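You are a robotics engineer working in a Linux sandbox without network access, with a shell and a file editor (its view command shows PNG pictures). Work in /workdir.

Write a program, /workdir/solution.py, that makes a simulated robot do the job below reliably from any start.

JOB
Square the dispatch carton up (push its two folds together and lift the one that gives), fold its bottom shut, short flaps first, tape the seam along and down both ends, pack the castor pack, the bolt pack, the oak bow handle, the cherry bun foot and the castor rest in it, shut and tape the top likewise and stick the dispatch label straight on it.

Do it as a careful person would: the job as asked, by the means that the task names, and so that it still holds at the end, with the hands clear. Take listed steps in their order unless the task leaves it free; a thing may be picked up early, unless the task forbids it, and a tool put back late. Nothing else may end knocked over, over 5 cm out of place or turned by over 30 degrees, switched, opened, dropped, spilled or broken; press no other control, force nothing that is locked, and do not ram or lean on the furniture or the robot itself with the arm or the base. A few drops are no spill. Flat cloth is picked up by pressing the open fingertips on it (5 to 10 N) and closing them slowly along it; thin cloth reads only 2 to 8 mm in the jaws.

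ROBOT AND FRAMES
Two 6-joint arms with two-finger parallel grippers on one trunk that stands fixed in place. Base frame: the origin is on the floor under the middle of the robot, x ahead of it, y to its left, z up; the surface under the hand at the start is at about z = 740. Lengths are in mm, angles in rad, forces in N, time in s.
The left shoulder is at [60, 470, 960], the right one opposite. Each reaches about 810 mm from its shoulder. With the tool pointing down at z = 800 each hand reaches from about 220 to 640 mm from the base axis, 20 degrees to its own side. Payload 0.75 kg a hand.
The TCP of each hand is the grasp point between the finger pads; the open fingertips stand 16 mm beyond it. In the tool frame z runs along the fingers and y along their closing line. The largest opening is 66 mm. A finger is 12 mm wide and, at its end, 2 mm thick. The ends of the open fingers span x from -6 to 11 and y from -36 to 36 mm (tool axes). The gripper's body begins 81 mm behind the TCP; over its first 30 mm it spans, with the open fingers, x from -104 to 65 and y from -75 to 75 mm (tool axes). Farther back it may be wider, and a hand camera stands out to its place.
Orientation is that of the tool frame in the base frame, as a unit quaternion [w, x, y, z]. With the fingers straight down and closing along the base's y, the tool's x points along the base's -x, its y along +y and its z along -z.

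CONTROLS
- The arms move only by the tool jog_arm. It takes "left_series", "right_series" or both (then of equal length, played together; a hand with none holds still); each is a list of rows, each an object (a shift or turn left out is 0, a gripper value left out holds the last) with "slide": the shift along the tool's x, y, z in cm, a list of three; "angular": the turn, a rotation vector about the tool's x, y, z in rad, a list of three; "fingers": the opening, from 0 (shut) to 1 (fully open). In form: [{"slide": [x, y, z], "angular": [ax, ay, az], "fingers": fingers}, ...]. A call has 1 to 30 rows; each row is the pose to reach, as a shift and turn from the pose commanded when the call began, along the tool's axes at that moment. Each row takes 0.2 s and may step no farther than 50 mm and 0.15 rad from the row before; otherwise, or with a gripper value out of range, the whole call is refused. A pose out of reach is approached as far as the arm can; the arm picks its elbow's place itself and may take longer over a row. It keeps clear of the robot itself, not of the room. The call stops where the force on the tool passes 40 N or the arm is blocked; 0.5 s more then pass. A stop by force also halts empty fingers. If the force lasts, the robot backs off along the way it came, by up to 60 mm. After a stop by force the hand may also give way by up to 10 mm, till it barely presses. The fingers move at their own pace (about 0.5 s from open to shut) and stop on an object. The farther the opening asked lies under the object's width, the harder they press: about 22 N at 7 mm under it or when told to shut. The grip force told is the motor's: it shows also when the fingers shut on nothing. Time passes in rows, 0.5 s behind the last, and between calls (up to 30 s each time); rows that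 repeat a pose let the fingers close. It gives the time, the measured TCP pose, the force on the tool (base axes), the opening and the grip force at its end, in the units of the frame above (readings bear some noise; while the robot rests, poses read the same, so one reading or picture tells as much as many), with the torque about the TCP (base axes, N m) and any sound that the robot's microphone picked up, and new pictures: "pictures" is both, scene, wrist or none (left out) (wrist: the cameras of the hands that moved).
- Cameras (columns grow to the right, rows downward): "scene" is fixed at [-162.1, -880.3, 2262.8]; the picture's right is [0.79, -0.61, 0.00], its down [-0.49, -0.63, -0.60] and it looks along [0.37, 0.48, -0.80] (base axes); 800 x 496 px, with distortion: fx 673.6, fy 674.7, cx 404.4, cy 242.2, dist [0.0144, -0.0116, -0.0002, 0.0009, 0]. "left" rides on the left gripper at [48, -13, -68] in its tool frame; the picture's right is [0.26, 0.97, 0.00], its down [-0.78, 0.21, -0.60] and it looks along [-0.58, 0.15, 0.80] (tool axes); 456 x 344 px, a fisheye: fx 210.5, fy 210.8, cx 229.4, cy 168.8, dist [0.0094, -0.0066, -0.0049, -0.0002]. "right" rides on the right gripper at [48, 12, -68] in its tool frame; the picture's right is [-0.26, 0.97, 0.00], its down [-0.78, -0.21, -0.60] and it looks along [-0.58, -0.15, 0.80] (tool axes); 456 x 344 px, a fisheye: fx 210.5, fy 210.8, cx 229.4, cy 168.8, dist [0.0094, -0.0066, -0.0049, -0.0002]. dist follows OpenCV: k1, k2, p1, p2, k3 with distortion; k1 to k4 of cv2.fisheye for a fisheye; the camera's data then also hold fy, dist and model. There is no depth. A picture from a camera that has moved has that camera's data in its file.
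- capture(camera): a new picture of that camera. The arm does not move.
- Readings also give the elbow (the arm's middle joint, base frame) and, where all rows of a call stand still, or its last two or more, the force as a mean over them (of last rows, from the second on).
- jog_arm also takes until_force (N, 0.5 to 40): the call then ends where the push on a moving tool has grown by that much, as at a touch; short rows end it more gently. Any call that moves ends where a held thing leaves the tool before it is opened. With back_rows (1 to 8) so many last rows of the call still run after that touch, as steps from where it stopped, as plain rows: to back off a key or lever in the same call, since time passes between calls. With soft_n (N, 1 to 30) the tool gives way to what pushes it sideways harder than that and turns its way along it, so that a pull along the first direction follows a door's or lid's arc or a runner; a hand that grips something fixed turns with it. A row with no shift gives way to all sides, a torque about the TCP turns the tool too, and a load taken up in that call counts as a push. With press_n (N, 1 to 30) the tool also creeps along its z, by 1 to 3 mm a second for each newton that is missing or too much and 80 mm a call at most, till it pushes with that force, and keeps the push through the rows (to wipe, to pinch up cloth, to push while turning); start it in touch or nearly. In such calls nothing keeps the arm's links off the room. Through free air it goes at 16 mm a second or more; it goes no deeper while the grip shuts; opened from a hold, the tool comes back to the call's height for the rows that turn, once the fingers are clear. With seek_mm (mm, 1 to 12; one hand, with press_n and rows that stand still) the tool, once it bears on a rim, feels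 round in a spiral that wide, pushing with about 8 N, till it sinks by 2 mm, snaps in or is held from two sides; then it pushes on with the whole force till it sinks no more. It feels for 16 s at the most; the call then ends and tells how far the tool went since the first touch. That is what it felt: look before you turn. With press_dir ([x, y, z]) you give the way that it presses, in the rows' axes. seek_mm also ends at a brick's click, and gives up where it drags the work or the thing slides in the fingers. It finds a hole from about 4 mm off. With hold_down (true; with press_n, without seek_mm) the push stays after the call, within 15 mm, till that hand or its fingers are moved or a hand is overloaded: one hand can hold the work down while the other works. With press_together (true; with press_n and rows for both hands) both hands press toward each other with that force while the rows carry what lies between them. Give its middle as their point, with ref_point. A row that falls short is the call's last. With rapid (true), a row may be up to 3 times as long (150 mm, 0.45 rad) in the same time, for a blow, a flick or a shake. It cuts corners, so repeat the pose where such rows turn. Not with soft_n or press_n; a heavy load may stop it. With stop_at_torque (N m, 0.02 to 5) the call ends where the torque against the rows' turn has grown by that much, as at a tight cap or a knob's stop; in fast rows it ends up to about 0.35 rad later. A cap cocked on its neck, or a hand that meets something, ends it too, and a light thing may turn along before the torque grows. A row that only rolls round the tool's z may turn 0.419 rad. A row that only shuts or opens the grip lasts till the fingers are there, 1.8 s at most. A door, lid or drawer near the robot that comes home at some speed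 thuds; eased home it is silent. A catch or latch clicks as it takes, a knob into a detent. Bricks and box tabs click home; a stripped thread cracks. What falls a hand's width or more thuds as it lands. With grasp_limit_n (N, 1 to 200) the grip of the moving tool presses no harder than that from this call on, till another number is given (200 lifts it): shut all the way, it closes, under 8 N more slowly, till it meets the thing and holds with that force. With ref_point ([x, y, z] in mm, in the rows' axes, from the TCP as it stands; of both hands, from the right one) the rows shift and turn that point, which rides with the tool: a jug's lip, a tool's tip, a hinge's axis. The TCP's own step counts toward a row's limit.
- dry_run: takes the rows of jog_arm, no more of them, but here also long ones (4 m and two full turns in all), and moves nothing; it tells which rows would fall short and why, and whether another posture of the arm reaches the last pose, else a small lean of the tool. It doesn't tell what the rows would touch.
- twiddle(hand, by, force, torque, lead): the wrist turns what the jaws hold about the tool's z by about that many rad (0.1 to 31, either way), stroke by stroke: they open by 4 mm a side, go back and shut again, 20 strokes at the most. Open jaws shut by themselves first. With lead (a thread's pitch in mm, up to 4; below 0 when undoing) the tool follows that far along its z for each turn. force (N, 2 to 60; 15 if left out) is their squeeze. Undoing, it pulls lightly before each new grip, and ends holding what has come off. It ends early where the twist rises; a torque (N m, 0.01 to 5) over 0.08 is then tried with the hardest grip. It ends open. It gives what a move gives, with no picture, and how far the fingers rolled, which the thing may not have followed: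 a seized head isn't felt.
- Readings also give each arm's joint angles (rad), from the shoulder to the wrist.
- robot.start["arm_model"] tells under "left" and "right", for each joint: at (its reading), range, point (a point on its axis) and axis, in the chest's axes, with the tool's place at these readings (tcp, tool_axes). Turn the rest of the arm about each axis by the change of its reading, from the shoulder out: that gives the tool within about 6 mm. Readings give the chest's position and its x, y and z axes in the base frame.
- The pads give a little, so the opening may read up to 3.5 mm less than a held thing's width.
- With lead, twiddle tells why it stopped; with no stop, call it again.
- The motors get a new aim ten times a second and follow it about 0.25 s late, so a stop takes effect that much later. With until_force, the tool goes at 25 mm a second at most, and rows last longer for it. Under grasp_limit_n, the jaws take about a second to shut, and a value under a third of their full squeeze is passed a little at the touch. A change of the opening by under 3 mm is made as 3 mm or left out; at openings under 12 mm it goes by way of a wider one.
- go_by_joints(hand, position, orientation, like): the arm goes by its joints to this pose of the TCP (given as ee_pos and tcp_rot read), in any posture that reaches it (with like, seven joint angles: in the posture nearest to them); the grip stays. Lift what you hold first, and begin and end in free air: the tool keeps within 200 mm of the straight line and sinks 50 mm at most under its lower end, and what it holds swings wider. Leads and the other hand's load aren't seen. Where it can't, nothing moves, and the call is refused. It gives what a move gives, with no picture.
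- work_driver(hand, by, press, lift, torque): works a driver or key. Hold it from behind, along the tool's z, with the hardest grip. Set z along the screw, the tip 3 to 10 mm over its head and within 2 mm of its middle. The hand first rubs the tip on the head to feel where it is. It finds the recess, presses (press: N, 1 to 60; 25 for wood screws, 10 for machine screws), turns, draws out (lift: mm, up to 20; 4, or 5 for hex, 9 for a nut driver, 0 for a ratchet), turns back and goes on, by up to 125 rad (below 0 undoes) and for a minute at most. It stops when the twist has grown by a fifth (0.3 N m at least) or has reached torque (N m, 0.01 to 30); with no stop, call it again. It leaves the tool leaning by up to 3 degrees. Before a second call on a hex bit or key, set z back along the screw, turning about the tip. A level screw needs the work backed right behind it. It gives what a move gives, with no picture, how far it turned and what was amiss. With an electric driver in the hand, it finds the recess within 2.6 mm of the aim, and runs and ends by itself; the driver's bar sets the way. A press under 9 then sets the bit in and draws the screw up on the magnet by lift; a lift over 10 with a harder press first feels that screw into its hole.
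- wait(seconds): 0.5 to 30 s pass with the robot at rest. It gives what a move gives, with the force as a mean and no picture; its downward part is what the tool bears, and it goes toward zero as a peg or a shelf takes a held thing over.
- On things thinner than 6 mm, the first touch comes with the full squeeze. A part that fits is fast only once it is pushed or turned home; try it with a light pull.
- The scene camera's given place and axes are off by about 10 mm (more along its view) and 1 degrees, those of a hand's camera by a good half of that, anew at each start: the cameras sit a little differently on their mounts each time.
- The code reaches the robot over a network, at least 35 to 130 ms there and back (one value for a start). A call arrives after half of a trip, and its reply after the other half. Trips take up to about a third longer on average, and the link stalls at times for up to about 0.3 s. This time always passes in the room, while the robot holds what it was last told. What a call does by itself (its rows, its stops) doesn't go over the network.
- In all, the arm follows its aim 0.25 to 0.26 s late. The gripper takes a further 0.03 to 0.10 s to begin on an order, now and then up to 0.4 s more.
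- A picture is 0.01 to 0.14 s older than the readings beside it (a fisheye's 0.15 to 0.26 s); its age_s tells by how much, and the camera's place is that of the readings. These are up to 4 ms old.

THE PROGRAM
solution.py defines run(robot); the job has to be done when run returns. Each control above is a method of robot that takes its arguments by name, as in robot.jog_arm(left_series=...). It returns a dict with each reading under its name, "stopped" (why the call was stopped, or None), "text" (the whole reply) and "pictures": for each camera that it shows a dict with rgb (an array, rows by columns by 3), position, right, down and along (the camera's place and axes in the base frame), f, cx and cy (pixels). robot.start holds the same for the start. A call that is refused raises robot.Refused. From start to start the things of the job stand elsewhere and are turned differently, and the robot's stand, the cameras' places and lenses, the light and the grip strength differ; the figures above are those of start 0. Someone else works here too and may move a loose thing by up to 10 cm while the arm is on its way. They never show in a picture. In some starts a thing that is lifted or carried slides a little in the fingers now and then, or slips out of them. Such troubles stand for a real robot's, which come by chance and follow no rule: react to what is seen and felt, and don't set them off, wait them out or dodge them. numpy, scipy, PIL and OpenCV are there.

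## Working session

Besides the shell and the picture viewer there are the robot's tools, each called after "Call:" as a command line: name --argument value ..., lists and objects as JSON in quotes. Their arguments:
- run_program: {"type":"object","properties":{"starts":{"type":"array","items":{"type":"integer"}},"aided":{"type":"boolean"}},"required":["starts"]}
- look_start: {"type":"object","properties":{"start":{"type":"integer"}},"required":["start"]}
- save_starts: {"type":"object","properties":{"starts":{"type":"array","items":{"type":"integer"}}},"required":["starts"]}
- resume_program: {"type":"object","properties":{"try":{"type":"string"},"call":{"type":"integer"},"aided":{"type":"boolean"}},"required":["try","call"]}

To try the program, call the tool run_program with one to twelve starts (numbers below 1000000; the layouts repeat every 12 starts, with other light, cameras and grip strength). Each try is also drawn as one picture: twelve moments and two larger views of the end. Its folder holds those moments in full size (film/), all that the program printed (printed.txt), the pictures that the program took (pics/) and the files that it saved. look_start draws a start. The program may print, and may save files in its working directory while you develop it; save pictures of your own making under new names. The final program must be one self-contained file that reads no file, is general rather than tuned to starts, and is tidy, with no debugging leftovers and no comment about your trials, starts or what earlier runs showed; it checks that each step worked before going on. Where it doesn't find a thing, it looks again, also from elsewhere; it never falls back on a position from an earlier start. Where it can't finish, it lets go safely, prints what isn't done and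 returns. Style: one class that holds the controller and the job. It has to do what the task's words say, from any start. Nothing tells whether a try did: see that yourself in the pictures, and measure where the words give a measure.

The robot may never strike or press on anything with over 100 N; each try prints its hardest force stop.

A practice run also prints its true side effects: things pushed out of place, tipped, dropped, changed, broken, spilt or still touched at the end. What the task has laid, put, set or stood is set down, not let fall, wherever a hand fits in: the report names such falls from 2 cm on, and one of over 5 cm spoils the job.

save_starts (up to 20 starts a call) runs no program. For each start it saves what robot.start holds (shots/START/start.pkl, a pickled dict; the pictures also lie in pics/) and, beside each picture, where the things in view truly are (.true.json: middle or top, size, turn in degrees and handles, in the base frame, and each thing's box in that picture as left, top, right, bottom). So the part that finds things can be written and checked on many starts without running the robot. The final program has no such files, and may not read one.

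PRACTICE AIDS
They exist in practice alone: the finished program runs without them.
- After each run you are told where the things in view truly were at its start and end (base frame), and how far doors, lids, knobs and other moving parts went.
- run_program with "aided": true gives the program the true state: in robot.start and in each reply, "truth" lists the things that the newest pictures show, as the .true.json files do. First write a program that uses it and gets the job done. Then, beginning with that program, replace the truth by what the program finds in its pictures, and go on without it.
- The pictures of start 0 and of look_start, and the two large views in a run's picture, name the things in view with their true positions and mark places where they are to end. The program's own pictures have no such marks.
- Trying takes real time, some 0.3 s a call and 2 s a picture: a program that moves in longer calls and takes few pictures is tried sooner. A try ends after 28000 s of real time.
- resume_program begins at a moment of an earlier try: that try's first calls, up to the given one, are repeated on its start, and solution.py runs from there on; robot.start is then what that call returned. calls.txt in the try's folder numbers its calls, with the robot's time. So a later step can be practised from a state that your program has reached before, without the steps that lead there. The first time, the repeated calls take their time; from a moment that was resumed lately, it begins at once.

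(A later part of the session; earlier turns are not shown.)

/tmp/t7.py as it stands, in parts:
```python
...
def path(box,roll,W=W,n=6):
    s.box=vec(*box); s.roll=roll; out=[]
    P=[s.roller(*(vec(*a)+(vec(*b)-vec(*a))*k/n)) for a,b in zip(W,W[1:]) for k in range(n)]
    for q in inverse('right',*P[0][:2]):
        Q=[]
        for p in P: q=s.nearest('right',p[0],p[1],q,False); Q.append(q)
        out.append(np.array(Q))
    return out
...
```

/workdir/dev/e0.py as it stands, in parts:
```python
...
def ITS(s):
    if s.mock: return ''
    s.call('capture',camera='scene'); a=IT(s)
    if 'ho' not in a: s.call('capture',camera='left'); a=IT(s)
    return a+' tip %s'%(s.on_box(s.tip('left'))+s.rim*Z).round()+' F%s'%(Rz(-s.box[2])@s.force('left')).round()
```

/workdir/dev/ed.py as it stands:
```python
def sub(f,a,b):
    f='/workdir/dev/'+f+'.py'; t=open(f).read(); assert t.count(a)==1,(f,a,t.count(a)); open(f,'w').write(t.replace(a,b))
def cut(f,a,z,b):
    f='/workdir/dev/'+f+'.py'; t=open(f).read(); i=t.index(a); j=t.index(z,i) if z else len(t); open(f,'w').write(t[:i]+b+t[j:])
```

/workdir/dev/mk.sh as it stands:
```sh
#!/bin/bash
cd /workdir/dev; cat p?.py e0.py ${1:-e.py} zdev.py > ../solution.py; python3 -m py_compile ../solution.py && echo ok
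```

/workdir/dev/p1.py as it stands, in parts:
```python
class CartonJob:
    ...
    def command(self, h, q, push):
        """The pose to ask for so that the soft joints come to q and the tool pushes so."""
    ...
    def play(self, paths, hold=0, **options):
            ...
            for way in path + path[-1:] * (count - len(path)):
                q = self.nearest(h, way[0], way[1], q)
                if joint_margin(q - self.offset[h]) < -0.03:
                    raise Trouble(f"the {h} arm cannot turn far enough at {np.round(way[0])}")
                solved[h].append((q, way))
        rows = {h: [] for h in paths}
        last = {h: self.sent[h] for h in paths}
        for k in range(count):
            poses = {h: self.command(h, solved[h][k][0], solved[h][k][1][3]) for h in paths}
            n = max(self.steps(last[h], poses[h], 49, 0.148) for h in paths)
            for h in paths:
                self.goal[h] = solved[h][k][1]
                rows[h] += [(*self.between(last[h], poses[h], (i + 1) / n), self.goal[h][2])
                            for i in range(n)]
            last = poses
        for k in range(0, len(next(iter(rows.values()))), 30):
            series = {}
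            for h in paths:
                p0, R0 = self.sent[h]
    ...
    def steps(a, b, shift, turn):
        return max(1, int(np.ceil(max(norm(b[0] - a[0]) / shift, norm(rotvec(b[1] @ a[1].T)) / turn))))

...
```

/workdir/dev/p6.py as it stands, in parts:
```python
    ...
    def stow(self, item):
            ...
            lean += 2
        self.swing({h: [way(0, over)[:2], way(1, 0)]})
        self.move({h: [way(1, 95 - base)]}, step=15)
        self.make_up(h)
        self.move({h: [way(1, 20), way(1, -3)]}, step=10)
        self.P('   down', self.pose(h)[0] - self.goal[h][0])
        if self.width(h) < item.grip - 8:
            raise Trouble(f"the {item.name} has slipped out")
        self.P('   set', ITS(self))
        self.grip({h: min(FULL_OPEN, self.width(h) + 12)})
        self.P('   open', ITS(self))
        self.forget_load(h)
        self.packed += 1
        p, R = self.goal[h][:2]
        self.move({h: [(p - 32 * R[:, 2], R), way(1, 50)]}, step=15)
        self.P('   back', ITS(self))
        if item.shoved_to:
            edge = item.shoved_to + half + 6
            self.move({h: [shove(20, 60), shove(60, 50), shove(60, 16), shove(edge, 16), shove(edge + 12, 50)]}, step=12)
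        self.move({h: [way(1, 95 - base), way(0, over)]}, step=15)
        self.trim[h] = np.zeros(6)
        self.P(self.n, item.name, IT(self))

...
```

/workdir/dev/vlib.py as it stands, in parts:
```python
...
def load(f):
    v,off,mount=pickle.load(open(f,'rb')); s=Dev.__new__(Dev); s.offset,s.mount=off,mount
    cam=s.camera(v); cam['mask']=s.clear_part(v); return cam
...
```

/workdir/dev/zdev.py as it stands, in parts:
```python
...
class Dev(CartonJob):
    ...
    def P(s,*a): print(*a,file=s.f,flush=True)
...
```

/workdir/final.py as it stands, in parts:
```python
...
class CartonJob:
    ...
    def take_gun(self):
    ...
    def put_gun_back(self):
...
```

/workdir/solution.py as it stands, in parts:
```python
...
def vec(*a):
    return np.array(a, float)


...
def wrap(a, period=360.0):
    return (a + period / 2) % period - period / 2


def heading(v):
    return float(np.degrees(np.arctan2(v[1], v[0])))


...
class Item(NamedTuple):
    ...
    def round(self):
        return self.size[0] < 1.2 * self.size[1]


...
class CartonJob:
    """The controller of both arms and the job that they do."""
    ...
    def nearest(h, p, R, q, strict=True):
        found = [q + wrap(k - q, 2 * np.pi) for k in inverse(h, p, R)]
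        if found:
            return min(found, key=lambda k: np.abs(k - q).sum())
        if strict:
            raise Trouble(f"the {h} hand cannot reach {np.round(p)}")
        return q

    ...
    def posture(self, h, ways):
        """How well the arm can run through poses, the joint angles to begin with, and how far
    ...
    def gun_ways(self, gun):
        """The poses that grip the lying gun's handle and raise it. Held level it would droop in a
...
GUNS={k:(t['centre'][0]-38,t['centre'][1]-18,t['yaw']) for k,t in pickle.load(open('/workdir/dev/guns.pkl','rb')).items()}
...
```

```bash
cd /workdir && cat runs/090_start44/log.txt | cut -c1-260; cat dev/zdev.py
```

```text
resumed 207 0.4
   item 209 bolt pac [543.7 226.9  15.4] q0.79 err [ 5.7 -4.1] 0.4
   grip 47.6 8.6 [ 3.  -1.1  0.4]
  >> 212 stopped in row 4 (left hand): the held thing left the tool; the commanded pose is now the measured one
  !! a move ended early: stopped in row 4 (left hand): the held thing left the tool; the commanded pose is now the measured one
   fit 218 [393.7 -13.3  89.3  -1. ] q0.88 err [ 6.7 -4.3  0.3] [-1.4  0.1 -1. ] [ 0.8 -0.4 -0.2]
   item 224 bolt pac [539.6 226.   15. ] q0.79 err [ 5.6 -4. ] 0.0
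   grip 47.6 8.1 [ 4.1 -1.2  1.1]
   fit 229 [394.2 -13.1  89.3  -1.8] q0.88 err [ 7.2 -4.1  0.3]
   down [-3.1 -4.   2.6]
   set pc [1, -53, 24] y1 t0 | pb [-3, 7, 23] y0 t4 tip [-10.   9.  19.] F[1. 2. 4.]
   open pc [0, -60, 24] y-1 t0 | pb [-3, 9, 21] y0 t3 tip [-11.   9.  16.] F[-2. -0.  3.]
   back pc [0, -60, 24] y-1 t0 | pb [-3, 9, 21] y0 t3 tip [-6.  5. 65.] F[ 0.  1. -0.]
242 bolt pack pc [0, -61, 24] y-2 t0 | pb [-7, -14, 21] y-2 t3
   item 244 oak bow  [419.2 260.   16. ] q0.80 err [ 3.2 -6. ] 0.0
   grip 13.9 7.3 [-2.7 -0.5 -2.5]
   fit 249 [398.7 -14.4  90.   -1.8] q0.85 err [ 4.7 -5.4  1. ]
   down [0.4 0.6 1.9]
   set pc [0, -61, 24] y-2 t0 | pb [-7, -14, 21] y-2 t3 | ho [0, 50, 26] y3 t31 tip [-5. 53. 20.] F[4. 4. 2.]
   open pc [0, -61, 24] y-2 t0 | pb [-7, -14, 21] y-2 t3 | ho [-1, 48, 24] y2 t38 tip [-6. 53. 21.] F[3. 3. 4.]
   back pc [0, -61, 24] y-2 t0 | pb [-7, -14, 21] y-2 t3 | ho [4, 32, 15] y5 t90 tip [-3. 54. 67.] F[-4. -3. -0.]
258 oak bow handle pc [0, -61, 24] y-2 t0 | pb [-7, -14, 21] y-2 t3 | ho [4, 32, 15] y5 t90
   item 260 cherry b [515.4 442.9   0. ] q0.90 err [ 8.4 -3.1] -22.0
   grip 52.9 6.6 [ 3.4 -0.5  1.1]
   fit 265 [400.  -15.6  89.9  -1.8] q0.88 err [ 5.  -5.6  0.9]
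   down [-2.5 -0.5  0.4]
   set pc [0, -61, 24] y-2 t0 | pb [-7, -14, 21] y-2 t3 | ho [4, 32, 15] y5 t90 | fc [1, -10, 57] y23 t6 tip [-4. -9. 50.] F[-0. -0.  2.]
   open pc [0, -61, 24] y-2 t0 | pb [-7, -14, 21] y-2 t3 | ho [4, 32, 15] y5 t90 | fc [3, -13, 54] y23 t3 tip [-2. -7. 46.] F[3. 3. 1.]
   back pc [0, -61, 24] y-2 t0 | pb [-7, -14, 21] y-2 t3 | ho [4, 32, 15] y5 t90 | fc [3, -13, 54] y23 t3 tip [-2. -8. 96.] F[ 2.  1. -0.]
274 cherry bun foot pc [0, -61, 24] y-2 t0 | pb [-7, -14, 21] y-2 t3 | ho [4, 32, 15] y5 t90 | fc [3, -13, 54] y23 t3
   item 276 castor r [407. 343.   0.] q0.79 err [ 6. -4.] 48.0
   grip 49.5 8.5 [-0.4  0.5 -1.9]
   fit 281 [400.  -15.5  90.   -1.8] q0.87 err [ 5.  -5.5  1. ]
   down [-1.1 -0.1  1.5]
   set pc [0, -61, 24] y-2 t0 | pb [-7, -14, 21] y-2 t3 | ho [3, 34, 15] y6 t90 | fc [3, -13, 54] y23 t3 | rc [67, 1, 17] y-26 t0 tip [71.  1. 13.] F[1. 1. 0.]
   open pc [0, -61, 24] y-2 t0 | pb [-7, -14, 21] y-2 t3 | ho [3, 34, 15] y6 t90 | fc [3, -13, 54] y23 t3 | rc [67, 1, 17] y-26 t0 tip [71.  1. 11.] F[-2. -1.  1.]
   back pc [0, -61, 24] y-2 t0 | pb [-7, -14, 21] y-2 t3 | ho [3, 34, 15] y6 t90 | fc [3, -13, 54] y23 t3 | rc [67, 1, 17] y-26 t0 tip [71.  3. 62.] F[-6. -3. -1.]
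290 castor rest pc [0, -61, 24] y-2 t0 | pb [-7, -14, 21] y-2 t3 | ho [3, 34, 15] y6 t90 | fc [3, -13, 54] y23 t3 | rc [67, 1, 17] y-26 t0
   fit 294 [399.  -14.9  89.6  -1.1] q0.90 err [ 4.  -4.9  0.6] [-1.3  0.1 -0.8] [1.  0.6 0.2]
[297] 140 depth -41 t=586.2 C[482, -10, 792] y-91 t90 a=88.8 babo=90 fbo=90 lbo=90 lt=147 rbo=90 rt=147 
   fit 301 [398.6 -15.5  89.3  -1. ] q0.77 err [ 4.6 -5.5  0.3] [-2.9  1.6 -2.4] [0.  0.6 0.6]
[301] fold_short_flaps t=592.9 C[481, -10, 792] y-91 t90 a=88.8 lbo=90 lt=88 rbo=90 rt=88 
real 308 s, sim 593 s

import pickle, os, sys, traceback, time
np.set_printoptions(precision=1, suppress=True, linewidth=200)
GUNS={k:(t['centre'][0]-38,t['centre'][1]-18,t['yaw']) for k,t in pickle.load(open('/workdir/dev/guns.pkl','rb')).items()}
class Dev(CartonJob):
    mock=property(lambda s:type(s.robot).__name__=='Mock')
    def T(s): return {k:t for k,t in s.truth.items() if t['t']==s.now['t']}
    def ang(s):
        T=s.T(); return next((T[k]['now'] if k!='back wall' else 180-T[k]['now'] for k in('left wall','right wall','back wall') if k in T),-1)
    def __init__(s,robot):
        s.n=0; s.f=open('log.txt','w'); s.rec=[]; s.quiet=False; s.vn=0; s.robot=robot; s.now=dict(robot.start); s.truth={}
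        if s.now['t']>0:
            sn=[pickle.load(open(f,'rb')) for f in open('/workdir/dev/resume.txt').read().split()[-6:][::-1]]
            d=lambda x:abs(x[0]['t']-s.now['t'])+sum(norm(vec(*x[0][h+'_ee_pos'])-s.now[h+'_ee_pos']) for h in HANDS)
            sn=min(sn,key=d); s.contact={h:np.zeros(3) for h in HANDS}; s.rack=0.; s.spots={}; s.heard=[]; s.flaws=[]; s.packed=0; s.__dict__.update({k:v for k,v in sn[1].items() if k not in('rim','bulk')}); s.P('resumed',s.n,round(d(sn),1))
        else: super().__init__(robot)
        s.upd(robot.start)
    def upd(s,r):
        for t in r.get('truth') or []:
            k=t['name'].replace('dispatch ','').replace('carton ',''); o=s.truth.get(k)
            if o and 'now' not in t and k!='inside' and s.now['t']-o['t']<9 and norm(vec(*t['centre'])-o['centre'])>12 and min(norm(s.pose(h)[0]-c) for h in HANDS for c in (t['centre'],o['centre']))>(260 if k=='carton' else 110) and not(k in[i.name for i in ITEMS] and norm(vec(*t['centre'][:2])-s.box[:2])<150): s.P('  MOVED',s.n,k,o['centre'],t['centre'])
            s.truth[k]=dict(t,t=s.now['t'])
    def joints(s,h): return s.plan[h] if s.mock and h in s.plan else super().joints(h)
    def fit_box(s,*a,**k):
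        if s.mock: s.former=None; return True
        return super().fit_box(*a,**k)
    def bare_spots(s):
        r=super().bare_spots(); return 0 if s.mock else r
    def measure_gun(s,*a,**k):
        if not s.mock: return super().measure_gun(*a,**k)
        p,R=s.pose('right'); return s.on_box(p+R@s.gun[0])
    def measure_label(s): return (0,0) if s.mock else super().measure_label()
    def label_skew(s):
        try: return super().label_skew()
        except Trouble:
            if s.mock: return 0
            raise
    def let_go(s):
        s.P('Traceback',*[f'{f.name}:{f.lineno}' for f in traceback.extract_tb(sys.exc_info()[2])],repr(sys.exc_info()[1])); super().let_go()
    def pick(s,item):
        s.item=item.grip; super().pick(item)
    def fit_item(s,cams,item,x,*a):
        if not s.mock:
            r=super().fit_item(cams,item,x,*a); t=s.T().get(item.name)
            if t and r[1]>.55 and len(cams)==1: s.P('   item',s.n,item.name[:8],r[0],'q%.2f'%r[1],'err',r[0][:2]-t['centre'][:2],'%.1f'%wrap(r[0][2]-t['yaw'],180))
            return r
        t=s.truth[item.name]; return s.__dict__.get('pulled',{}).get(item.name,vec(*t['centre'][:2],t['yaw'])),1
    def locate(s,cams,model,x,*a):
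        if not s.mock: return super().locate(cams,model,x,*a)
        if model is gun_solids: return vec(*GUNS.get(s.layout,(450,-360,0))),1
        if model is flat_solids: return x,1
        t=s.truth['label']; return vec(*t['centre'][:2],t['yaw']+90),1
    layout=property(lambda s:s.robot.layout)
    def calibrate(s):
        if not s.mock:
            f=super().calibrate(); s.P('cal',f,*[np.degrees(x) for x in s.offset.values()]); return f
        b=s.truth['front bottom flap']; a=wrap(heading(b['axis'])-90,180); return vec(*(vec(*b['centre'])+Rz(a)@X*94)[:2],a)
    @property
    def tb(s):
        try: s._tb=s.truebox()
        except Exception: pass
        return s.__dict__.get('_tb',s.box)
    def pull_closer(s,item,spot,far):
        r=super().pull_closer(item,spot,far); s.__dict__.setdefault('pulled',{})[item.name]=r; return r
    def width(s,h): return max(super().width(h),22 if h=='right' else s.__dict__.get('item',0)) if s.mock else super().width(h)
    def truebox(s):
        if s.mock: return s.box
        T=s.T(); c=vec(*T['carton']['centre'][:2]); a=Rz(T['carton']['yaw'])@X; hd=s.box[2]+wrap(heading(a)-s.box[2],180); n=(Rz(hd)@Y)[:2]
        w=[vec(*T[k]['centre'][:2]) for k in('left wall','right wall','back wall') if k in T]
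        n=n*np.sign((w[0]-c)@n); m=c+87*n
        if 'back wall' in T: m=(c+T['back wall']['centre'][:2])/2
        return vec(*(m+s.gauge),hd)
    gauge=vec(0,0)
    def snap(s):
        if s.mock: return
        d={k:v for k,v in s.__dict__.items() if k not in('robot','f','rec','now') and not callable(v)}
        os.makedirs('snaps',exist_ok=True); pickle.dump(({k:v for k,v in s.now.items() if k!='pictures'},d),open('snaps/%d.pkl'%s.n,'wb'))
    def P(s,*a): print(*a,file=s.f,flush=True)
    def call(s,name,**a):
        r=super().call(name,**a); s.n+=1; s.upd(r); s.rec.append({k:v for k,v in r.items() if k!='pictures'})
        extra=[l for l in r['text'].split('\n') if l and not l.startswith(('left_','right_','t:','chest')) and 'joints allow' not in l and 'stops so far' not in l]
        if extra and name!='capture': s.P('  >>',s.n,' | '.join(extra)[:150])
        return r
    def as_view(s,h,pic):
        v=super().as_view(h,pic); v['truth']={k:t for k,t in s.truth.items() if t['t']==s.now['t']}; v['n']=s.n
        os.makedirs('views',exist_ok=True); pickle.dump((v,s.offset,s.mount),open('views/%03d_%s.pkl'%(s.n,h[0]),'wb'))
        return v
    def tr(s):
        T={k:t for k,t in s.truth.items() if t['t']==s.now['t']}; o=''
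        if 'carton' in T: c=T['carton']; o+=f"C{c['centre']} y{c['yaw']} t{c['tilt']} "
        o+='a=%.1f '%s.ang()
        for k,t in sorted(T.items()):
            if 'now' in t and 'wall' not in k and abs(t['now'])>2: o+=''.join(w[0]+(w[1] if w in('back','bottom') else '') for w in k.split()[:2])+f"={t['now']:.0f} "
        return o.replace('.0','')
    def show(s,tag='',hs=()):
        o=f'[{s.n}] {tag} t={s.now["t"]:.1f} '+s.tr()
        for h in hs:
            h={'l':'left','r':'right'}[h[0]]
            p,R=s.pose(h); c,C=s.goal[h][:2]
            o+=f'\n    {h[0]} p={p} e={p-c} re={np.degrees(rotvec(R@C.T))} F={s.force(h)} g={s.width(h)}'
        s.P(o); s.snap()
    def play(s,*a,**k):
        super().play(*a,**k); ok=True
        if s.mock: s.P('  mock',s.n,*[f'{h[0]}:{np.degrees(s.plan[h]).round().astype(int).tolist()} m{np.degrees(joint_margin(s.plan[h])):.0f}' for h in a[0]])
        if ok: s.rec[-1]['cmd']=dict(s.sent)
        s.snap()
        return ok
def logged(name):
    f=getattr(Dev,name)
    def g(s,*a,**k):
        r=f(s,*a,**k); s.show(name); return r
    setattr(Dev,name,g)
for name in 'square_up tumble shift fold_short_flaps fold_long_flaps seal pack label'.split(): logged(name)
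def run(robot):
    s=Dev(robot); t=time.time()
    try: exp(s)
    except Exception: s.P('Traceback',*[f'{f.name}:{f.lineno}' for f in traceback.extract_tb(sys.exc_info()[2])],repr(sys.exc_info()[1]))
    s.P('real %.0f s, sim %.0f s'%(time.time()-t,s.now['t'])); pickle.dump(s.rec,open('rec.pkl','wb'))
```

```bash
cd /workdir && cat dev/p5.py; grep -n -B3 -A12 "out of reach" runs/088_start42/log.txt | cut -c1-220 | head -50
```

```text
    # ------------------------------------------------------------ taping

    def locate(self, cams, model, x, tint, span, turn):
        """Pose of a thing on the table within a span and a turn from x, and how well it fits."""
        if self.roll is not None:
            cams = [dict(cam, mask=cam["mask"] * ~fill(cam, self.solids, 5)) for cam in cams]
        if span > 40:
            x = search(cams, model, x, tint, span, np.arange(-turn, turn + 1, 8))
        x = search(cams, model, x, tint, 30, range(-8, 9, 4))
        return fit(cams, model, x, tint, vec(20, 20, 10, 10)[:len(x)], (8, 4, 3), 5)

    def find_thing(self, name, model, tint, places):
        """Look for a thing of the table's right part at one place after the other."""
        for x, y in places:
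            eye = vec(np.clip(x - 40, 330, 500), y, 1090)
            cams = self.peek(vec(x, y, TABLE + 40), {"right": eye}, 18)
            spot, share = max((self.locate(cams, model, vec(x + ahead, y, 0), tint, 120, 48)
                               for ahead in (-70, 70)), key=lambda found: found[1])
            self.P('   find', name, spot, share)
            if share > 0.65:
                return spot
        raise Trouble(f"the {name} was not found")

    def find_gun(self):
        return self.find_thing("tape gun", gun_solids, TAN, ((450, -350), (540, -330), (380, -400), (480, -480)))

    def gun_ways(self, gun):
        """The poses that grip the lying gun's handle and raise it. Held level it would droop in a
        weak grip, so its nose stays on the table till it points well down."""
        def ways(turn):
            C, back = Rz(gun[2] + turn), max(0, gun[0] - 450)
            return [(vec(*gun[:2], TABLE) + C @ vec(-back * pitch / 50, 0, 186 * sind(pitch) + 23 * cosd(pitch) + up),
                     C @ leaning(0, 33 - pitch, 180)) for pitch, up in [*((p, 0) for p in range(0, 51, 5)), (50, 100)]]

        def merit(turn):
            _, q, margin = self.posture("right", ways(turn)[::-1])
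            return min(0.1, margin) - abs(turn) / 1000 - (q is None or q[4] < 0)

        return ways(max(range(-16, 9, 4), key=merit))

    def take_gun(self):
        h, gun = "right", self.find_gun()
        ways = self.gun_ways(gun)
        self.swing({h: [(ways[0][0] + 130 * Z - 30 * X, ways[0][1], 48), *ways]}, hold=1)
        for up in (68, 0):
            seen, share = self.locate([self.sight(h)], gun_solids, gun, TAN, 30, 0)
            self.P('   near', seen - gun, share)
            if share < 0.45 or norm(seen[:2] - gun[:2]) > 15:
                raise Trouble("the tape gun is not where it was")
            if up:
                gun, ways = seen, self.gun_ways(seen)
            p, R = ways[0]
            self.move({h: [(p + up * (Z - X / 3), R)]}, step=20)
        self.grip({h: 0}, 4)
        if abs(self.width(h) - HANDLE) > 5:
            self.grip({h: 48})
            raise Trouble("the tape gun's handle was missed")
        self.gun_rest, self.gun_park = self.gun_rest or (p - 5 * X, R), ways[-1]
        self.load[h] = (5.5, R.T @ Rz(gun[2]) @ vec(55, 20, 0))
        self.hold_gun_at(GUN_GRIP)
        self.move({h: ways[1:]}, step=15)
        self.measure_gun()

    @staticmethod
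    def gun_in_tool(x):
        """Place and axes of the gripped gun: x tells how far it has slid ahead and across, and its
        angles to the fingers and to their pads."""
        A = Ry(x[2]) @ np.column_stack([Z, -Y, X]) @ Rz(x[3])
        return A @ vec(x[0], 0, x[1]), A

    def hold_gun_at(self, x):
        p, A = self.gun_in_tool(x)
        self.gun, self.gun_grip = (p + A @ ROLLER, A), x
        self.contact["right"], self.carried["right"] = self.gun[0], p + GUN_OUTLINE @ A.T

    def measure_gun(self, pressed=False):
        """See by its handle and the hub of its roll how the gun sits in the fingers, in which it slides
        and swivels; tells where on the carton the roller is. While pressed it also rocks in the pads."""
        def model(x):
            p, A = self.gun_in_tool(x)
            return [p + HUB @ A.T, p + STOCK @ A.T]

        if self.width("right") < HANDLE / 2:
            raise Trouble("the tape gun has slipped out")
        cam, x, best = self.seat(self.look("right")), self.gun_grip, 0.6
        cam["mask"] = lens_circle(cam) * (np.indices(cam["rgb"].shape[:2])[0] < cam["cy"] + 40)
        for guess in ((0, 0, 0, 0), (0, 0, 0, 7), (0, 0, 0, -7), (0, 0, -10, 0), (0, 0, 10, 0), (12, 0, 0, 0),
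                      (0, 0, -20, 0), (0, 0, 20, 0)):
            seen, share = fit([cam], model, self.gun_grip + guess, RED, vec(1, 0.5, 5, 2), (16, 8, 4), 3)
            if share > best:
                x, best = seen, share
            if best > 0.85:
                break
        self.hold_gun_at(np.r_[x[:3], self.gun_grip[3]] if pressed else x)
        (p, R), (place, A) = self.pose("right"), self.gun_in_tool(x)
        self.P('   in hand', x, '%.2f' % best, self.on_box(p + R @ (place + A @ ROLLER))); self.showgun('measured')
        return self.on_box(p + R @ (place + A @ ROLLER))

    def put_gun_back(self):
        h, (p, R) = "right", self.gun_rest
        self.stand_aside("left")
        self.swing({h: [(vec(p[0], min(p[1], -365), TABLE + 230), R), (p, R)]}, hold=1)
        self.measure_gun()
        self.move({h: [(p + 40 * Z, R)]}, step=20)
        self.move({h: [(p, R)]}, step=8)
        self.forget_load(h)
        self.grip({h: 0}, 2)
        self.grip({h: 50})
        self.gun_rest = None
        self.move({h: [(p + 40 * Z - 14 * X, R), (p + 150 * Z - 30 * X, R)]}, step=20)

    def roller(self, along, up, lean, push=(0, 0)):
        """The gun with its roller over the seam; it leans forward and pushes (along, up)."""
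        roller, A = self.gun
        S = Rz(self.box[2])
        R = S @ Rz(180) @ Ry(-lean) @ np.column_stack([-Z, X, -Y]) @ A.T
        p = vec(*self.box[:2], TABLE) + S @ vec(along, 0, self.rim + up)
        return p - R @ roller, R, 0, S @ vec(push[0], 0, push[1])

    def tape(self):
        """Up one end, along the seam and down the other end, where leaning the gun back cuts."""
        def astride(up, push=0):
            return self.finger((45 + up / 5, 0, self.rim + 6 + up), leaning(180, 33), FULL_OPEN, (0, 0, -push))

        def aside(up, push=0):
            return self.finger((45, -62, self.rim + 4 + up), Rx(35) @ leaning(180, 25), 0, (0, 0, -push))

        def roll(*ways, step=10, look=True):
            self.move({"right": [self.roller(*way) for way in ways]}, step=step)
            if not look: self.showgun(ways[-1])
            return look and self.measure_gun(pressed=True)

        def course():
            return [self.roller(*way) for way in (
                (-185, -10, -35), (-135, -60, -35), (-120, 16, -5), (-60, 13, 20), (60, 13, 25), (140, -5, 62),
                (135, -48, 62), (170, 20, 30))]

        if abs(self.gun_grip[2] - 55) > 12 or self.posture("right", course())[2] < -0.03:
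            raise Trouble("the tape gun sits badly in the hand")
        self.swing({"left": [astride(85), astride(0), aside(0)]})
        self.move({"left": [astride(50)]})
        self.make_up("left")
        self.move({"left": [astride(30, 2), astride(0, 9), astride(0, 14)]}, step=10)
        self.P('   astride %.0f' % self.on_box(self.tip("left"))[2])
        if not -10 < self.on_box(self.tip("left"))[2] < 20:
            raise Trouble("the flaps could not be held down")
        self.expect(self.roll, self.upper, (90, 90))
        self.swing({"right": course()})
        self.measure_gun()
        roll((-160, -56, -35), step=20, look=False)
        roll((-135, -54, -35), (-135, -52, -35, (8, 1)), look=False)
        roll((-135, -45, -35, (8, 3)), (-135, -6, -25, (7, 3)))
        roll((-134, 12, -15, (3, 3)), look=False)
        for up in (17, 22, 27, 32):
            if roll((-124, up, -5, (2, 0)))[2] > 8:
                break
        if roll((-114, 13, 5, (2, -8)), (-95, 13, 15, (2, -14)), (-65, 13, 20, (2, -14)))[0] < -110:
            raise Trouble("the roller has caught on the carton's edge")
        self.move({"left": [astride(0), astride(20), aside(25), aside(5)]}, step=20)
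        self.move({"left": [aside(0, 4), aside(0, 15)]}, step=10)
        roll((0, 13, 22, (2, -14)), (20, 13, 23, (2, -14)), step=15)
        roll((60, 13, 25, (2, -13)), (100, 13, 35, (2, -11)), step=15)
        roll((114, 13, 48, (2, -7)), (126, 12, 56, (2, -5)), (135, 4, 62, (1, -4)), look=False)
        for lead in (0, 8, 16, 24, 32):
            if roll((136 + lead, -9, 62, (-1, -3)))[2] < -5:
                break
        roll((135, -12, 62, (-9, -2)), (135, -50, 62, (-9, -2)), look=False)
        before = len(self.heard)
        for lean, push in ((52, 7), (48, 7), (44, 7), (40, 7), (36, 7), (44, 10), (50, 10), (40, 10), (34, 10),
                           (44, 13), (52, 13), (40, 13)):
            if "snap" not in self.heard[before:]:
                roll((135, -52, lean, (-push, -1)), look=False)
        roll((165, -50, 35), (170, 20, 30), step=20, look=False)
        self.trim["left"] = np.zeros(6)
        self.move({"left": [aside(0), aside(30), aside(120)]}, step=25)
        if "snap" not in self.heard[before:]:
            raise Trouble("the tape was not cut")

    def bare_spots(self):
        """How many spots along the seam and down both ends show in a picture, but not the tape's colour."""
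        def model(x):
            return carton(np.r_[x, 0], self.roll, self.bends)

        self.find_box()
        S, top = Rz(self.box[2]), vec(*self.box[:2], TABLE + self.rim)
        cams = self.peek(top - 60 * Z, {h: top + S @ vec(235 * SIDE[h], 40, 130) for h in HANDS}, 10)
        cams += self.peek(top, {"left": top + S @ vec(50, 40, 220)})
        spots = [(along, 0, BOARD) for along in range(-85, 86, 17)]
        spots = vec(*spots, *((side * (LENGTH / 2 + BOARD), 0, -down) for side in (-1, 1) for down in (14, 23, 32)))
        glow = np.full(len(spots), np.nan)
        for cam in cams:
            x, share = fit([cam], model, self.box, TAN, vec(8, 8, 3), (12, 6, 3))
            S, top = Rz(x[2]), vec(*x[:2], TABLE + self.rim)
            uv = project(cam, top + (spots[:, None] + np.outer((-45, -8, 8, 45), Y)) @ S.T)
            red, blue = (sample(tinted(cam["rgb"], tint), uv) for tint in (X, Z))
            colour = (red - blue) / (red + blue + 1)
            faces = (spots[:, 2] > 0) | (spots[:, 0] * ((cam["p"] - top) @ S[:, 0]) > LENGTH ** 2 / 3)
            seen = faces & (sample(cam["mask"], uv, 0) > 0).all(1)
            glow = np.fmax(glow, np.where(seen, colour[:, 1:3].min(1) - colour[:, ::3].mean(1), np.nan))
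            self.P('   view', x - self.box, '%.2f' % share)
        self.P('   glow', (glow * 100).round())
        return int(np.sum(glow < 0.08))
27-   find tape gun [ 460.2 -360.5    1.3] 0.9929577464788732
28-   near [-2.  -1.4  0.5] 1.0
29-   near [-1.2  1.4  0.2] 1.0
30:  >> 108 right hand out of reach, approached as far as the arm can: row 2 (row 2: the arm can't take that pose from this posture; short by 5.0 mm and 0.035 rad
31-  !! lay_tape a move ended early: the arm fell short
32-   fit 115 [414.5 -92.9 135.1  -1.1] q0.92 err [-8.5  0.6  1.1]
33-   in hand [-1.5  4.5 59.3  2.9] 0.95 [-361.7   52.1   55.1]
34-118 measured g57 tw-1.8 true [-375.   66.   52.] model [-362.   52.   55.] F [-1.6 -2.4 -4. ]
35-   find tape gun [ 454.2 -361.7    1.4] 0.9873417721518988
36-   near [-2.  -0.3  0.4] 0.9935897435897436
37-   near [-1.3  1.6 -0. ] 1.0
38:  >> 132 right hand out of reach, approached as far as the arm can: row 2 (row 2: the arm can't take that pose from this posture; short by 3.0 mm and 0.035 rad
39-  !! lay_tape a move ended early: the arm fell short
40-   fit 139 [414.8 -92.4 134.8  -1.2] q0.92 err [-8.2  1.1  0.8]
41-   in hand [-1.8  6.2 57.2  2. ] 0.96 [-360.    57.1   50.5]
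42-142 measured g56 tw-1.9 true [-372.   70.   48.] model [-360.   57.   50.] F [-1.3 -2.2 -3.8]
43-   find tape gun [ 450.  -361.8    1.3] 0.9937106918238994
44-   near [-2.  -0.4  0.3] 1.0
45-   near [-0.6  1.2  0.1] 1.0
46:  >> 156 right hand out of reach, approached as far as the arm can: row 2 (row 2: the arm can't take that pose from this posture; short by 4.0 mm and 0.035 rad
47-  !! lay_tape a move ended early: the arm fell short
48-   fit 163 [414.3 -93.5 135.   -1.1] q0.93 err [-8.7  0.   1. ]
49-   in hand [-2.8  6.  57.4  2. ] 0.97 [-355.5   60.5   52.1]
50-166 measured g56 tw-1.9 true [-367.   73.   50.] model [-355.   60.   52.] F [-1.5 -3.6 -3.9]
51-   find tape gun [ 446.4 -361.6    0.8] 0.9937106918238994
52-   near [-2.2  0.4  0.4] 1.0
53-   near [-0.9  0.7  0.2] 1.0
54-   in hand [-2.2  9.8 55.4  1.3] 0.96 [-312.8   99.9  -63. ]
55-181 measured g56 tw-0.9 true [-320.  112.  -65.] model [-313.  100.  -63.] F [-0.1 -0.4 -5.8]
56-   fit 183 [414.4 -93.1 134.9  -1.1] q0.92 err [-8.6  0.4  0.9]
57-   astride 6
58-   in hand [-2.   9.8 55.1  1.3] 0.93 [-185.8   -3.    -6.6]
```

```bash
cd /workdir && cat > /tmp/q.py <<'E'
import pickle,numpy as np
np.set_printoptions(precision=2,suppress=True,linewidth=200)
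r=pickle.load(open('runs/088_start42/rec.pkl','rb'))
for k in (104,105,106,107,108,130,131,132,178,179):
    x=r[k-1]; print(k,np.array(x['right_joint angles']),x['right_ee_pos'],[l for l in x['text'].split('\n') if 'reach' in l or 'joints allow' in l][:2])
E
python3 /tmp/q.py; cat dev/mock.py | head -80; python3 - <<'E'
import pickle
d=pickle.load(open('/workdir/shots/0/start.pkl','rb'))
for j in d['arm_model']['right']['joints'] if isinstance(d['arm_model']['right'],dict) and 'joints' in d['arm_model']['right'] else [d['arm_model']['right']]: print(j)
E
```

```text
104 [ 0.37  0.2   0.    2.33 -1.25  0.23 -1.53] [440.5, -369.8, 828.5] ["right joints allow a turn about the tool's z of: [4.538, -1.571]"]
"""mock.py START | mock.py RUNDIR CALL : kinematics only"""
import sys,os,pickle,json,glob,numpy as np
sys.path.insert(0,'/workdir'); import solution as S
from scipy.spatial.transform import Rotation as Rot
class Refused(Exception): pass
class Mock:
    mock=True; Refused=Refused
    def __init__(s,a):
        k=a[0] if len(a)==1 else str(int(a[0].rstrip('/').split('start')[-1].split('_')[0])%12)
        s.layout=int(k); s.start=pickle.load(open(f'/workdir/shots/{k}/start.pkl','rb')); s.pics=s.start['pictures']
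        s.start['truth']=list({t['name']:t for f in glob.glob(f'/workdir/shots/{k}/pics/*.true.json') for t in json.load(open(f))['things']}.values())
        s.cmd={}; s.seat={}
        for h in S.HANDS:
            p,R=s.pose(h); c=s.pics[h]; s.seat[h]=(R.T@(c['position']-p),R.T@np.array([c['right'],c['down'],c['along']]).T)
        if len(a)>1: f=f'{a[0]}/snaps/{a[1]}.pkl'; open('/workdir/dev/resume.txt','a').write(f+'\n'); sn=pickle.load(open(f,'rb')); s.start={**sn[0],'pictures':{}}
        s.now=dict(s.start); s.cmd={h:s.pose(h) for h in S.HANDS}
        if len(a)>1: s.cmd=dict(sn[1]['sent'])
    def pose(s,h):
        w,x,y,z=s.start[h+'_tcp_rot']; return np.array(s.start[h+'_ee_pos']),Rot.from_quat([x,y,z,w]).as_matrix()
    def put(s,h,p,R,q=None):
        q=S.CartonJob.nearest(h,p,R,np.delete(np.array(s.now[h+'_joint angles']),2) if q is None else q,False)
        x,y,z,w=Rot.from_matrix(R).as_quat(); s.now.update({h+'_ee_pos':list(p),h+'_tcp_rot':[w,x,y,z],h+'_joint angles':list(np.insert(q,2,0))})
    def out(s,dt,**k): s.now['t']+=dt; return {**s.now,'stopped':None,'text':'','pictures':{},'heard':'rip, snap',**k}
    def jog_arm(s,**a):
        for h in S.HANDS:
            rows=a.get(h+'_series')
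            if not rows: continue
            assert len(rows)<=30; n=len(rows); p0,R0=last=s.cmd[h]
            for r in rows:
                p,R=p0+R0@np.array(r['slide'])*10,R0@S.rot(r['angular'])
                assert S.norm(p-last[0])<=50 and S.norm(S.rotvec(R@last[1].T))<=.15; last=p,R; s.put(h,p,R); s.now[h+'_grip_width']=r['fingers']*66
            s.cmd[h]=last
        return s.out(.2*n+.6)
    def go_by_joints(s,hand,position,orientation,like):
        w,x,y,z=orientation; s.cmd[hand]=np.array(position),Rot.from_quat([x,y,z,w]).as_matrix(); s.put(hand,*s.cmd[hand],np.delete(np.array(like),2)); return s.out(2)
    def wait(s,seconds): return s.out(seconds)
    def capture(s,camera):
        c=dict(s.pics[camera])
        if camera in s.cmd:
            p,R=s.cmd[camera]; c['position']=p+R@s.seat[camera][0]; c['right'],c['down'],c['along']=(R@s.seat[camera][1]).T
        return {'stopped':None,'text':'','pictures':{camera:c}}
a=[os.path.abspath(sys.argv[1]),sys.argv[2]] if len(sys.argv)>2 else sys.argv[1:]
m=Mock(a); os.makedirs('/tmp/mock',exist_ok=True); os.chdir('/tmp/mock'); S.run(m)
t=open('log.txt').read(); print(*[l for l in t.split('\n') if 'Traceback' in l or '!!' in l][:3],t.split('\n')[-2])
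{'at': [0.99711, 0.72361, 0.0, 0.7182, 0.00209, 1.72543, 0.98716], 'range': [[-3.05433, 3.05433], [-1.81514, 1.22173], [0.0, 0.0], [0.03491, 3.10669], [-3.05433, 3.05433], [-1.8326, 2.19911], [-3.05433, 3.05433]], 'point': [[60.0, -470.0, -48.1], [60.0, -470.0, 0.0], [60.0, -470.0, 0.0], [192.0, -265.7, 185.4], [299.7, -99.1, 211.1], [353.5, -15.8, 224.0], [351.8, -17.9, 119.3]], 'axis': [[0.0, 0.0, 1.0], [-0.8399, 0.5427, 0.0], [0.0, 0.0, 0.0], [-0.8399, 0.5427, 0.0], [0.5382, 0.833, 0.1286], [-0.8401, 0.5425, 0.0021], [-0.0156, -0.0204, -0.9997]], 'slides': [False, False, False, False, False, False, False], 'tcp': [350.4, -19.9, 24.3], 'tool_axes': [[-0.9998, -0.0094, 0.015], [-0.0097, 0.9997, -0.0203], [-0.0148, -0.0204, -0.9997]]}Traceback (most recent call last):
  File "/tmp/q.py", line 5, in <module>
    x=r[k-1]; print(k,np.array(x['right_joint angles']),x['right_ee_pos'],[l for l in x['text'].split('\n') if 'reach' in l or 'joints allow' in l][:2])
                               ~^^^^^^^^^^^^^^^^^^^^^^
KeyError: 'right_joint angles'
```

```bash
cd /workdir && cat > /tmp/q.py <<'E'
import pickle,numpy as np,sys
np.set_printoptions(precision=2,suppress=True,linewidth=200)
r=pickle.load(open('runs/088_start42/rec.pkl','rb'))
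for k in (104,106,107,108,130,131,132,178,179,180):
    x=r[k-1]
    if 'right_ee_pos' in x: print(k,np.array(x['right_joint angles']),x['right_ee_pos'],[l for l in x['text'].split('\n') if 'reach' in l][:2])
E
python3 /tmp/q.py; grep -l "fell short" runs/0[78]*/log.txt; grep -h -A1 "out of reach" runs/0[5-8]*/log.txt | cut -c1-170 | head -30
```

```text
104 [ 0.37  0.2   0.    2.33 -1.25  0.23 -1.53] [440.5, -369.8, 828.5] []
106 [ 0.34  0.47  0.    2.25 -2.23  0.25 -0.56] [469.8, -366.6, 764.3] []
107 [ 0.34  0.47  0.    2.24 -2.23  0.25 -0.57] [471.9, -366.9, 764.1] []
108 [ 0.33  0.43  0.    2.21 -1.61  0.19 -1.2 ] [466.9, -368.1, 774.3] ["right hand out of reach, approached as far as the arm can: row 2 (row 2: the arm can't take that pose from this posture; short by 5.0 mm and 0.035 rad)"]
130 [ 0.35  0.46  0.    2.27 -2.24  0.26 -0.55] [463.7, -365.8, 765.0] []
131 [ 0.35  0.46  0.    2.27 -2.28  0.26 -0.51] [465.0, -365.4, 764.9] []
132 [ 0.34  0.41  0.    2.23 -1.58  0.18 -1.23] [461.3, -368.6, 775.6] ["right hand out of reach, approached as far as the arm can: row 2 (row 2: the arm can't take that pose from this posture; short by 3.0 mm and 0.035 rad)"]
178 [ 0.36  0.45  0.    2.29 -2.24  0.28 -0.52] [456.1, -365.3, 764.5] []
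179 [ 0.36  0.45  0.    2.29 -2.27  0.28 -0.5 ] [457.8, -365.1, 764.3] []
180 [ 0.23  0.36  0.    1.31  0.06  1.78 -2.84] [444.6, -367.2, 998.5] []
runs/074_start16/log.txt
runs/081_start30/log.txt
runs/085_start34/log.txt
runs/087_start34/log.txt
runs/088_start42/log.txt
  >> 135 left hand out of reach, approached as far as the arm can: row 5 (row 5: the arm would meet the other arm; short by 6.0 mm and 0.035 rad)
  >> 136 left hand out of reach, approached as far as the arm can: row 1 (row 1: the arm would meet the other arm; short by 34.0 mm and 0.0 rad)
  >> 137 left hand out of reach, approached as far as the arm can: row 1 (row 1: the arm would meet the other arm; short by 27.0 mm and 0.0 rad)
   astride 87
--
  >> 138 left hand out of reach, approached as far as the arm can: row 6 (row 6: the arm is stretched; short by 4.0 mm and 0.0 rad)
   fit 140 [419.8 -83.8 135.2   2.6] q0.96 err [-7.7 -1.3  1.2]
--
  >> 145 left hand out of reach, approached as far as the arm can: row 1 (row 1: the arm would meet the other arm; short by 4.0 mm and 0.0 rad)
   astride 111
--
  >> 146 left hand out of reach, approached as far as the arm can: row 7 (row 7: the arm is stretched; short by 15.0 mm and 0.0 rad)
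   fit 148 [415.  -88.  134.6   2.6] q0.97 err None
--
  >> 153 left hand out of reach, approached as far as the arm can: row 9 (row 9: the arm would meet the other arm; short by 11.0 mm and 0.017 rad)
   astride 117
--
  >> 154 left hand out of reach, approached as far as the arm can: row 7 (row 7: the arm is stretched; short by 8.0 mm and 0.0 rad)
Traceback run:1710 g:1849 seal:1665 insist:702 lay_tape:1653 tape:1349 Trouble('the flaps could not be held down')
  >> 162 left hand out of reach, approached as far as the arm can: row 1 (row 1: the arm is stretched; short by 43.0 mm and 0.035 rad)
real 470 s, sim 303 s
--
  >> 135 left hand out of reach, approached as far as the arm can: row 5 (row 5: the arm would meet the other arm; short by 15.0 mm and 0.087 rad)
  >> 136 left hand out of reach, approached as far as the arm can: row 1 (row 1: the arm would meet the other arm; short by 34.0 mm and 0.0 rad)
  >> 137 left hand out of reach, approached as far as the arm can: row 1 (row 1: the arm would meet the other arm; short by 35.0 mm and 0.0 rad)
   astride 89
--
  >> 138 left hand out of reach, approached as far as the arm can: row 6 (row 6: the arm is stretched; short by 14.0 mm and 0.0 rad)
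   fit 140 [416.9 -79.5 135.2   3.6] q0.97 err [-7.6  2.5  1.2]
--
```

```bash
cd /workdir && cat > /tmp/q.py <<'E'
import pickle,numpy as np,sys
sys.path.insert(0,'/workdir'); import solution as S
from solution import *
np.set_printoptions(precision=2,suppress=True,linewidth=200)
class R: start=pickle.load(open('/workdir/shots/0/start.pkl','rb'))
CartonJob.init_job=lambda s:None
s=CartonJob(R)
G=dict(GUNS); G['x']=(458,-361,1.8)
for k,g in G.items():
    ways=s.gun_ways(vec(*g)); _,q,m=s.posture('right',ways[::-1]); Q=[]
    for w in ways[::-1]:
        q=s.nearest('right',w[0],w[1],q,False); Q.append(q)
    Q=np.array(Q[::-1]); print(k,np.round(g),'turn %.0f'%wrap(heading(ways[0][1][:,2])-g[2]),'m%.2f'%m,'roll',Q[:7,3],'bend',Q[:7,4])
E
python3 /tmp/q.py
```

```text
10 [ 411. -367.    0.] turn 0 m0.14 roll [-2.35 -1.67 -0.68 -0.29 -0.14 -0.07 -0.02] bend [0.3  0.18 0.22 0.37 0.53 0.69 0.84]
6 [ 461. -368.    0.] turn 0 m0.12 roll [-2.16 -1.16 -0.45 -0.22 -0.11 -0.05 -0.02] bend [0.22 0.16 0.27 0.43 0.59 0.75 0.91]
1 [ 452. -358.    2.] turn 0 m0.11 roll [-2.22 -1.22 -0.46 -0.21 -0.11 -0.05 -0.02] bend [0.22 0.16 0.26 0.42 0.59 0.75 0.9 ]
5 [ 472. -336.    3.] turn 0 m0.14 roll [-1.95 -0.97 -0.42 -0.21 -0.11 -0.06 -0.02] bend [0.2  0.19 0.31 0.46 0.62 0.78 0.93]
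3 [ 522. -379.    5.] turn -8 m0.15 roll [-1.53 -0.71 -0.35 -0.19 -0.11 -0.05 -0.02] bend [0.17 0.22 0.36 0.5  0.65 0.8  0.94]
4 [ 384. -368.   -2.] turn 0 m0.17 roll [-2.33 -1.8  -0.87 -0.37 -0.18 -0.08 -0.02] bend [0.36 0.22 0.22 0.35 0.5  0.66 0.81]
2 [ 528. -359.   -7.] turn 0 m0.25 roll [-1.31 -0.75 -0.43 -0.25 -0.15 -0.08 -0.02] bend [0.25 0.3  0.41 0.55 0.69 0.83 0.96]
7 [ 354. -339.   -9.] turn 0 m0.25 roll [-1.9  -1.5  -0.96 -0.53 -0.28 -0.13 -0.04] bend [0.44 0.34 0.33 0.41 0.53 0.66 0.8 ]
x [ 458. -361.    2.] turn 0 m0.11 roll [-2.21 -1.17 -0.44 -0.21 -0.11 -0.05 -0.02] bend [0.21 0.15 0.27 0.43 0.59 0.75 0.91]
```

```bash
cd /workdir && python3 - <<'E'
import sys; sys.path.insert(0,'/workdir/dev')
from ed import *
sub('p1','''            poses = {h: self.command(h, solved[h][k][0], solved[h][k][1][3]) for h in paths}
            n = max(self.steps(last[h], poses[h], 49, 0.148) for h in paths)
''','''            spin = max(np.abs(solved[h][k][0] - self.plan[h]).max() for h in paths)
            poses = {h: self.command(h, solved[h][k][0], solved[h][k][1][3]) for h in paths}
            n = max(int(spin / 0.22) + 1, *(self.steps(last[h], poses[h], 49, 0.148) for h in paths))
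''')
sub('p6',"        self.P('   set', ITS(self))\n","")
sub('p6',"        self.P('   open', ITS(self))\n","")
sub('p6',"        self.P('   back', ITS(self))\n","")
E
sed -n 18,28p runs/088_start42/log.txt | cut -c1-150; ls runs/088_start42/snaps | sort -n | tr '\n' ' ' | cut -c1-600
cat > dev/e_x.py <<'E'
def exp(s):
    s.take_gun(); s.put_gun_back(); s.take_gun(); s.put_gun_back()
E
```

```text
   fit 67 [388.9 -15.2  90.9  -1.5] q0.88 err [-5.1 -0.2  1.9] [-1.5  0.2 -0.8] [ 0.7  0.3 -0.1]
[67] fold_short_flaps t=146.3 C[307, -13, 876] y-91 t90 a=89.5 lbo=88 rbo=88 
   fit 78 [418.  -85.2 134.2   1.1] q0.86 err [-6.   2.3  0.2] [-2.3 -2.5  1.5] [1.6 0.6 0.8]
[78] shift t=171.1 C[362, -148, 876] y-46 t90 a=89.7 lbo=88 rbo=88 
[87] flat 6 t=184.8 C[355, -154, 876] y-46 t90 a=87.9 babo=90 lbo=90 rbo=90 
[94] flat 1 t=195.3 C[356, -153, 876] y-46 t90 a=87.7 babo=90 fbo=90 ft=2 lbo=90 rbo=90 
   fit 99 [416.5 -91.8 133.7  -1. ] q0.84 err [-6.5  1.7 -0.3] [-2.3 -2.8  1.7] [0.8 1.2 0.7]
   fit 99 [416.8 -91.4 133.4  -1. ] q0.51 err [-6.2  2.1 -0.6] [-3.  -4.   1.9] [0.7 1.4 0.9]
[99] fold_long_flaps t=205.3 C[358, -151, 876] y-46 t90 a=87.7 babo=53 fbo=51 lbo=89 rbo=89 
   find tape gun [ 460.2 -360.5    1.3] 0.9929577464788732
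   near [-2.  -1.4  0.5] 1.0
3.pkl 6.pkl 9.pkl 12.pkl 15.pkl 18.pkl 21.pkl 24.pkl 26.pkl 29.pkl 30.pkl 31.pkl 32.pkl 33.pkl 34.pkl 35.pkl 36.pkl 37.pkl 38.pkl 39.pkl 40.pkl 41.pkl 42.pkl 43.pkl 44.pkl 46.pkl 47.pkl 49.pkl 50.pkl 51.pkl 52.pkl 54.pkl 55.pkl 56.pkl 58.pkl 60.pkl 61.pkl 62.pkl 63.pkl 64.pkl 65.pkl 67.pkl 69.pkl 70.pkl 71.pkl 72.pkl 73.pkl 74.pkl 76.pkl 78.pkl 79.pkl 80.pkl 81.pkl 82.pkl 83.pkl 84.pkl 85.pkl 86.pkl 87.pkl 88.pkl 89.pkl 90.pkl 91.pkl 92.pkl 93.pkl 94.pkl 96.pkl 97.pkl 99.pkl 100.pkl 102.pkl 104.pkl 106.pkl 107.pkl 109.pkl 112.pkl 113.pkl 114.pkl 116.pkl 117.pkl 118.pkl 119.pkl 120.pkl 121.pkl 
```

```bash
cd /workdir && sh dev/mk.sh e_x.py && python3 dev/mock.py runs/088_start42 99 2>&1 | tail -3
```

```text
ok
real 0 s, sim 265 s
```

Call:
resume_program --try "088_start42" --call 99 --aided true

```text
start 42: the program ran to its end; ended at 269 s after 36 calls; force stops 0; side effects: none; picture: runs/091_start42/film.png
truly, at the start (base frame, mm): dispatch carton middle [490.0, 40.0, 742.0], turned -90.0 degrees; castor pack middle [709.0, 243.0, 757.0], turned -111.0 degrees; dispatch carton inside top [445.0, 40.0, 828.0], turned -90.0 degrees; bolt pack middle [554.0, 308.0, 755.0], turned 55.0 degrees; oak bow handle middle [440.0, 267.0, 755.0], turned -149.0 degrees; cherry bun foot middle [407.0, 397.0, 759.0], turned -148.0 degrees; castor rest middle [327.0, 278.0, 749.0], turned -41.0 degrees; dispatch label middle [575.0, -490.0, 815.0], turned -90.0 degrees; dispatch carton back bottom flap middle [396.0, -130.0, 752.0], turned to 0.0 degrees (shut 90.0, open 0.0); dispatch carton front bottom flap middle [396.0, 40.0, 742.0], turned to 0.0 degrees (shut 90.0, open 0.0); dispatch carton back wall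 middle [490.0, -130.0, 752.0], turned to 178.0 degrees (shut 90.0, open 0.0); dispatch carton left bottom flap middle [400.0, 75.0, 749.0], turned to 0.0 degrees (shut 90.0, open 0.0); dispatch carton left wall middle [490.0, 75.0, 749.0], turned to 2.0 degrees (shut 90.0, open 0.0); dispatch carton back top flap middle [584.0, -130.0, 752.0], turned to 0.0 degrees (shut 90.0, open 0.0); dispatch carton front top flap middle [584.0, 40.0, 742.0], turned to 0.0 degrees (shut 90.0, open 0.0); dispatch carton left top flap middle [580.0, 75.0, 749.0], turned to 0.0 degrees (shut 90.0, open 0.0)
truly, at the end (base frame, mm): dispatch carton middle [358.0, -151.0, 876.0], turned -46.0 degrees; castor pack middle [709.0, 243.0, 757.0], turned -111.0 degrees; dispatch carton inside top [421.0, -92.0, 921.0], turned -46.0 degrees; bolt pack middle [554.0, 308.0, 755.0], turned 55.0 degrees; oak bow handle middle [440.0, 267.0, 755.0], turned -149.0 degrees; cherry bun foot middle [407.0, 397.0, 759.0], turned -148.0 degrees; castor rest middle [327.0, 278.0, 749.0], turned -41.0 degrees; dispatch label middle [575.0, -490.0, 815.0], turned -90.0 degrees; red tape gun middle [490.0, -349.0, 769.0], turned 0.0 degrees; dispatch carton right wall middle [507.0, -182.0, 876.0], turned to 87.7 degrees (shut 90.0, open 0.0); dispatch carton right bottom flap middle [478.0, -150.0, 924.0], turned to 88.9 degrees (shut 90.0, open 0.0); dispatch carton right top flap middle [507.0, -182.0, 787.0], turned to -0.0 degrees (shut 90.0, open 0.0); dispatch carton front bottom flap middle [382.0, -128.0, 954.0], turned to 51.1 degrees (shut 90.0, open 0.0); dispatch carton front top flap middle [358.0, -151.0, 783.0], turned to 1.0 degrees (shut 90.0, open 0.0); label feeder middle [601.0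, -490.0, 777.0], turned -90.0 degrees; dispatch carton back bottom flap middle [463.0, -60.0, 953.0], turned to 53.3 degrees (shut 90.0, open 0.0)
truly, parts that move: dispatch carton back bottom flap turns from 90 (shut) to 0 (open) degrees: 0 at the start, 0 to 90.3 on the way, 53.3 at the end; dispatch carton front bottom flap turns from 90 (shut) to 0 (open) degrees: 0 at the start, -0.2 to 90.3 on the way, 51.1 at the end; dispatch carton back wall turns from 90 (shut) to 0 (open) degrees: 178 at the start, 45 to 178 on the way, 92.3 at the end; dispatch carton left bottom flap turns from 90 (shut) to 0 (open) degrees: 0 at the start, 0 to 147.2 on the way, 88.9 at the end; dispatch carton left wall turns from 90 (shut) to 0 (open) degrees: 2 at the start, 2 to 135 on the way, 87.7 at the end; dispatch carton back top flap turns from 90 (shut) to 0 (open) degrees: 0 at the start, -1 to 8.2 on the way, 2.1 at the end; dispatch carton front top flap turns from 90 (shut) to 0 (open) degrees: 0 at the start, -3.6 to 4.4 on the way, 1 at the end; dispatch carton left top flap turns from 90 (shut) to 0 (open) degrees: 0 at the start, 0 to 0 on the way, -0 at the end
```

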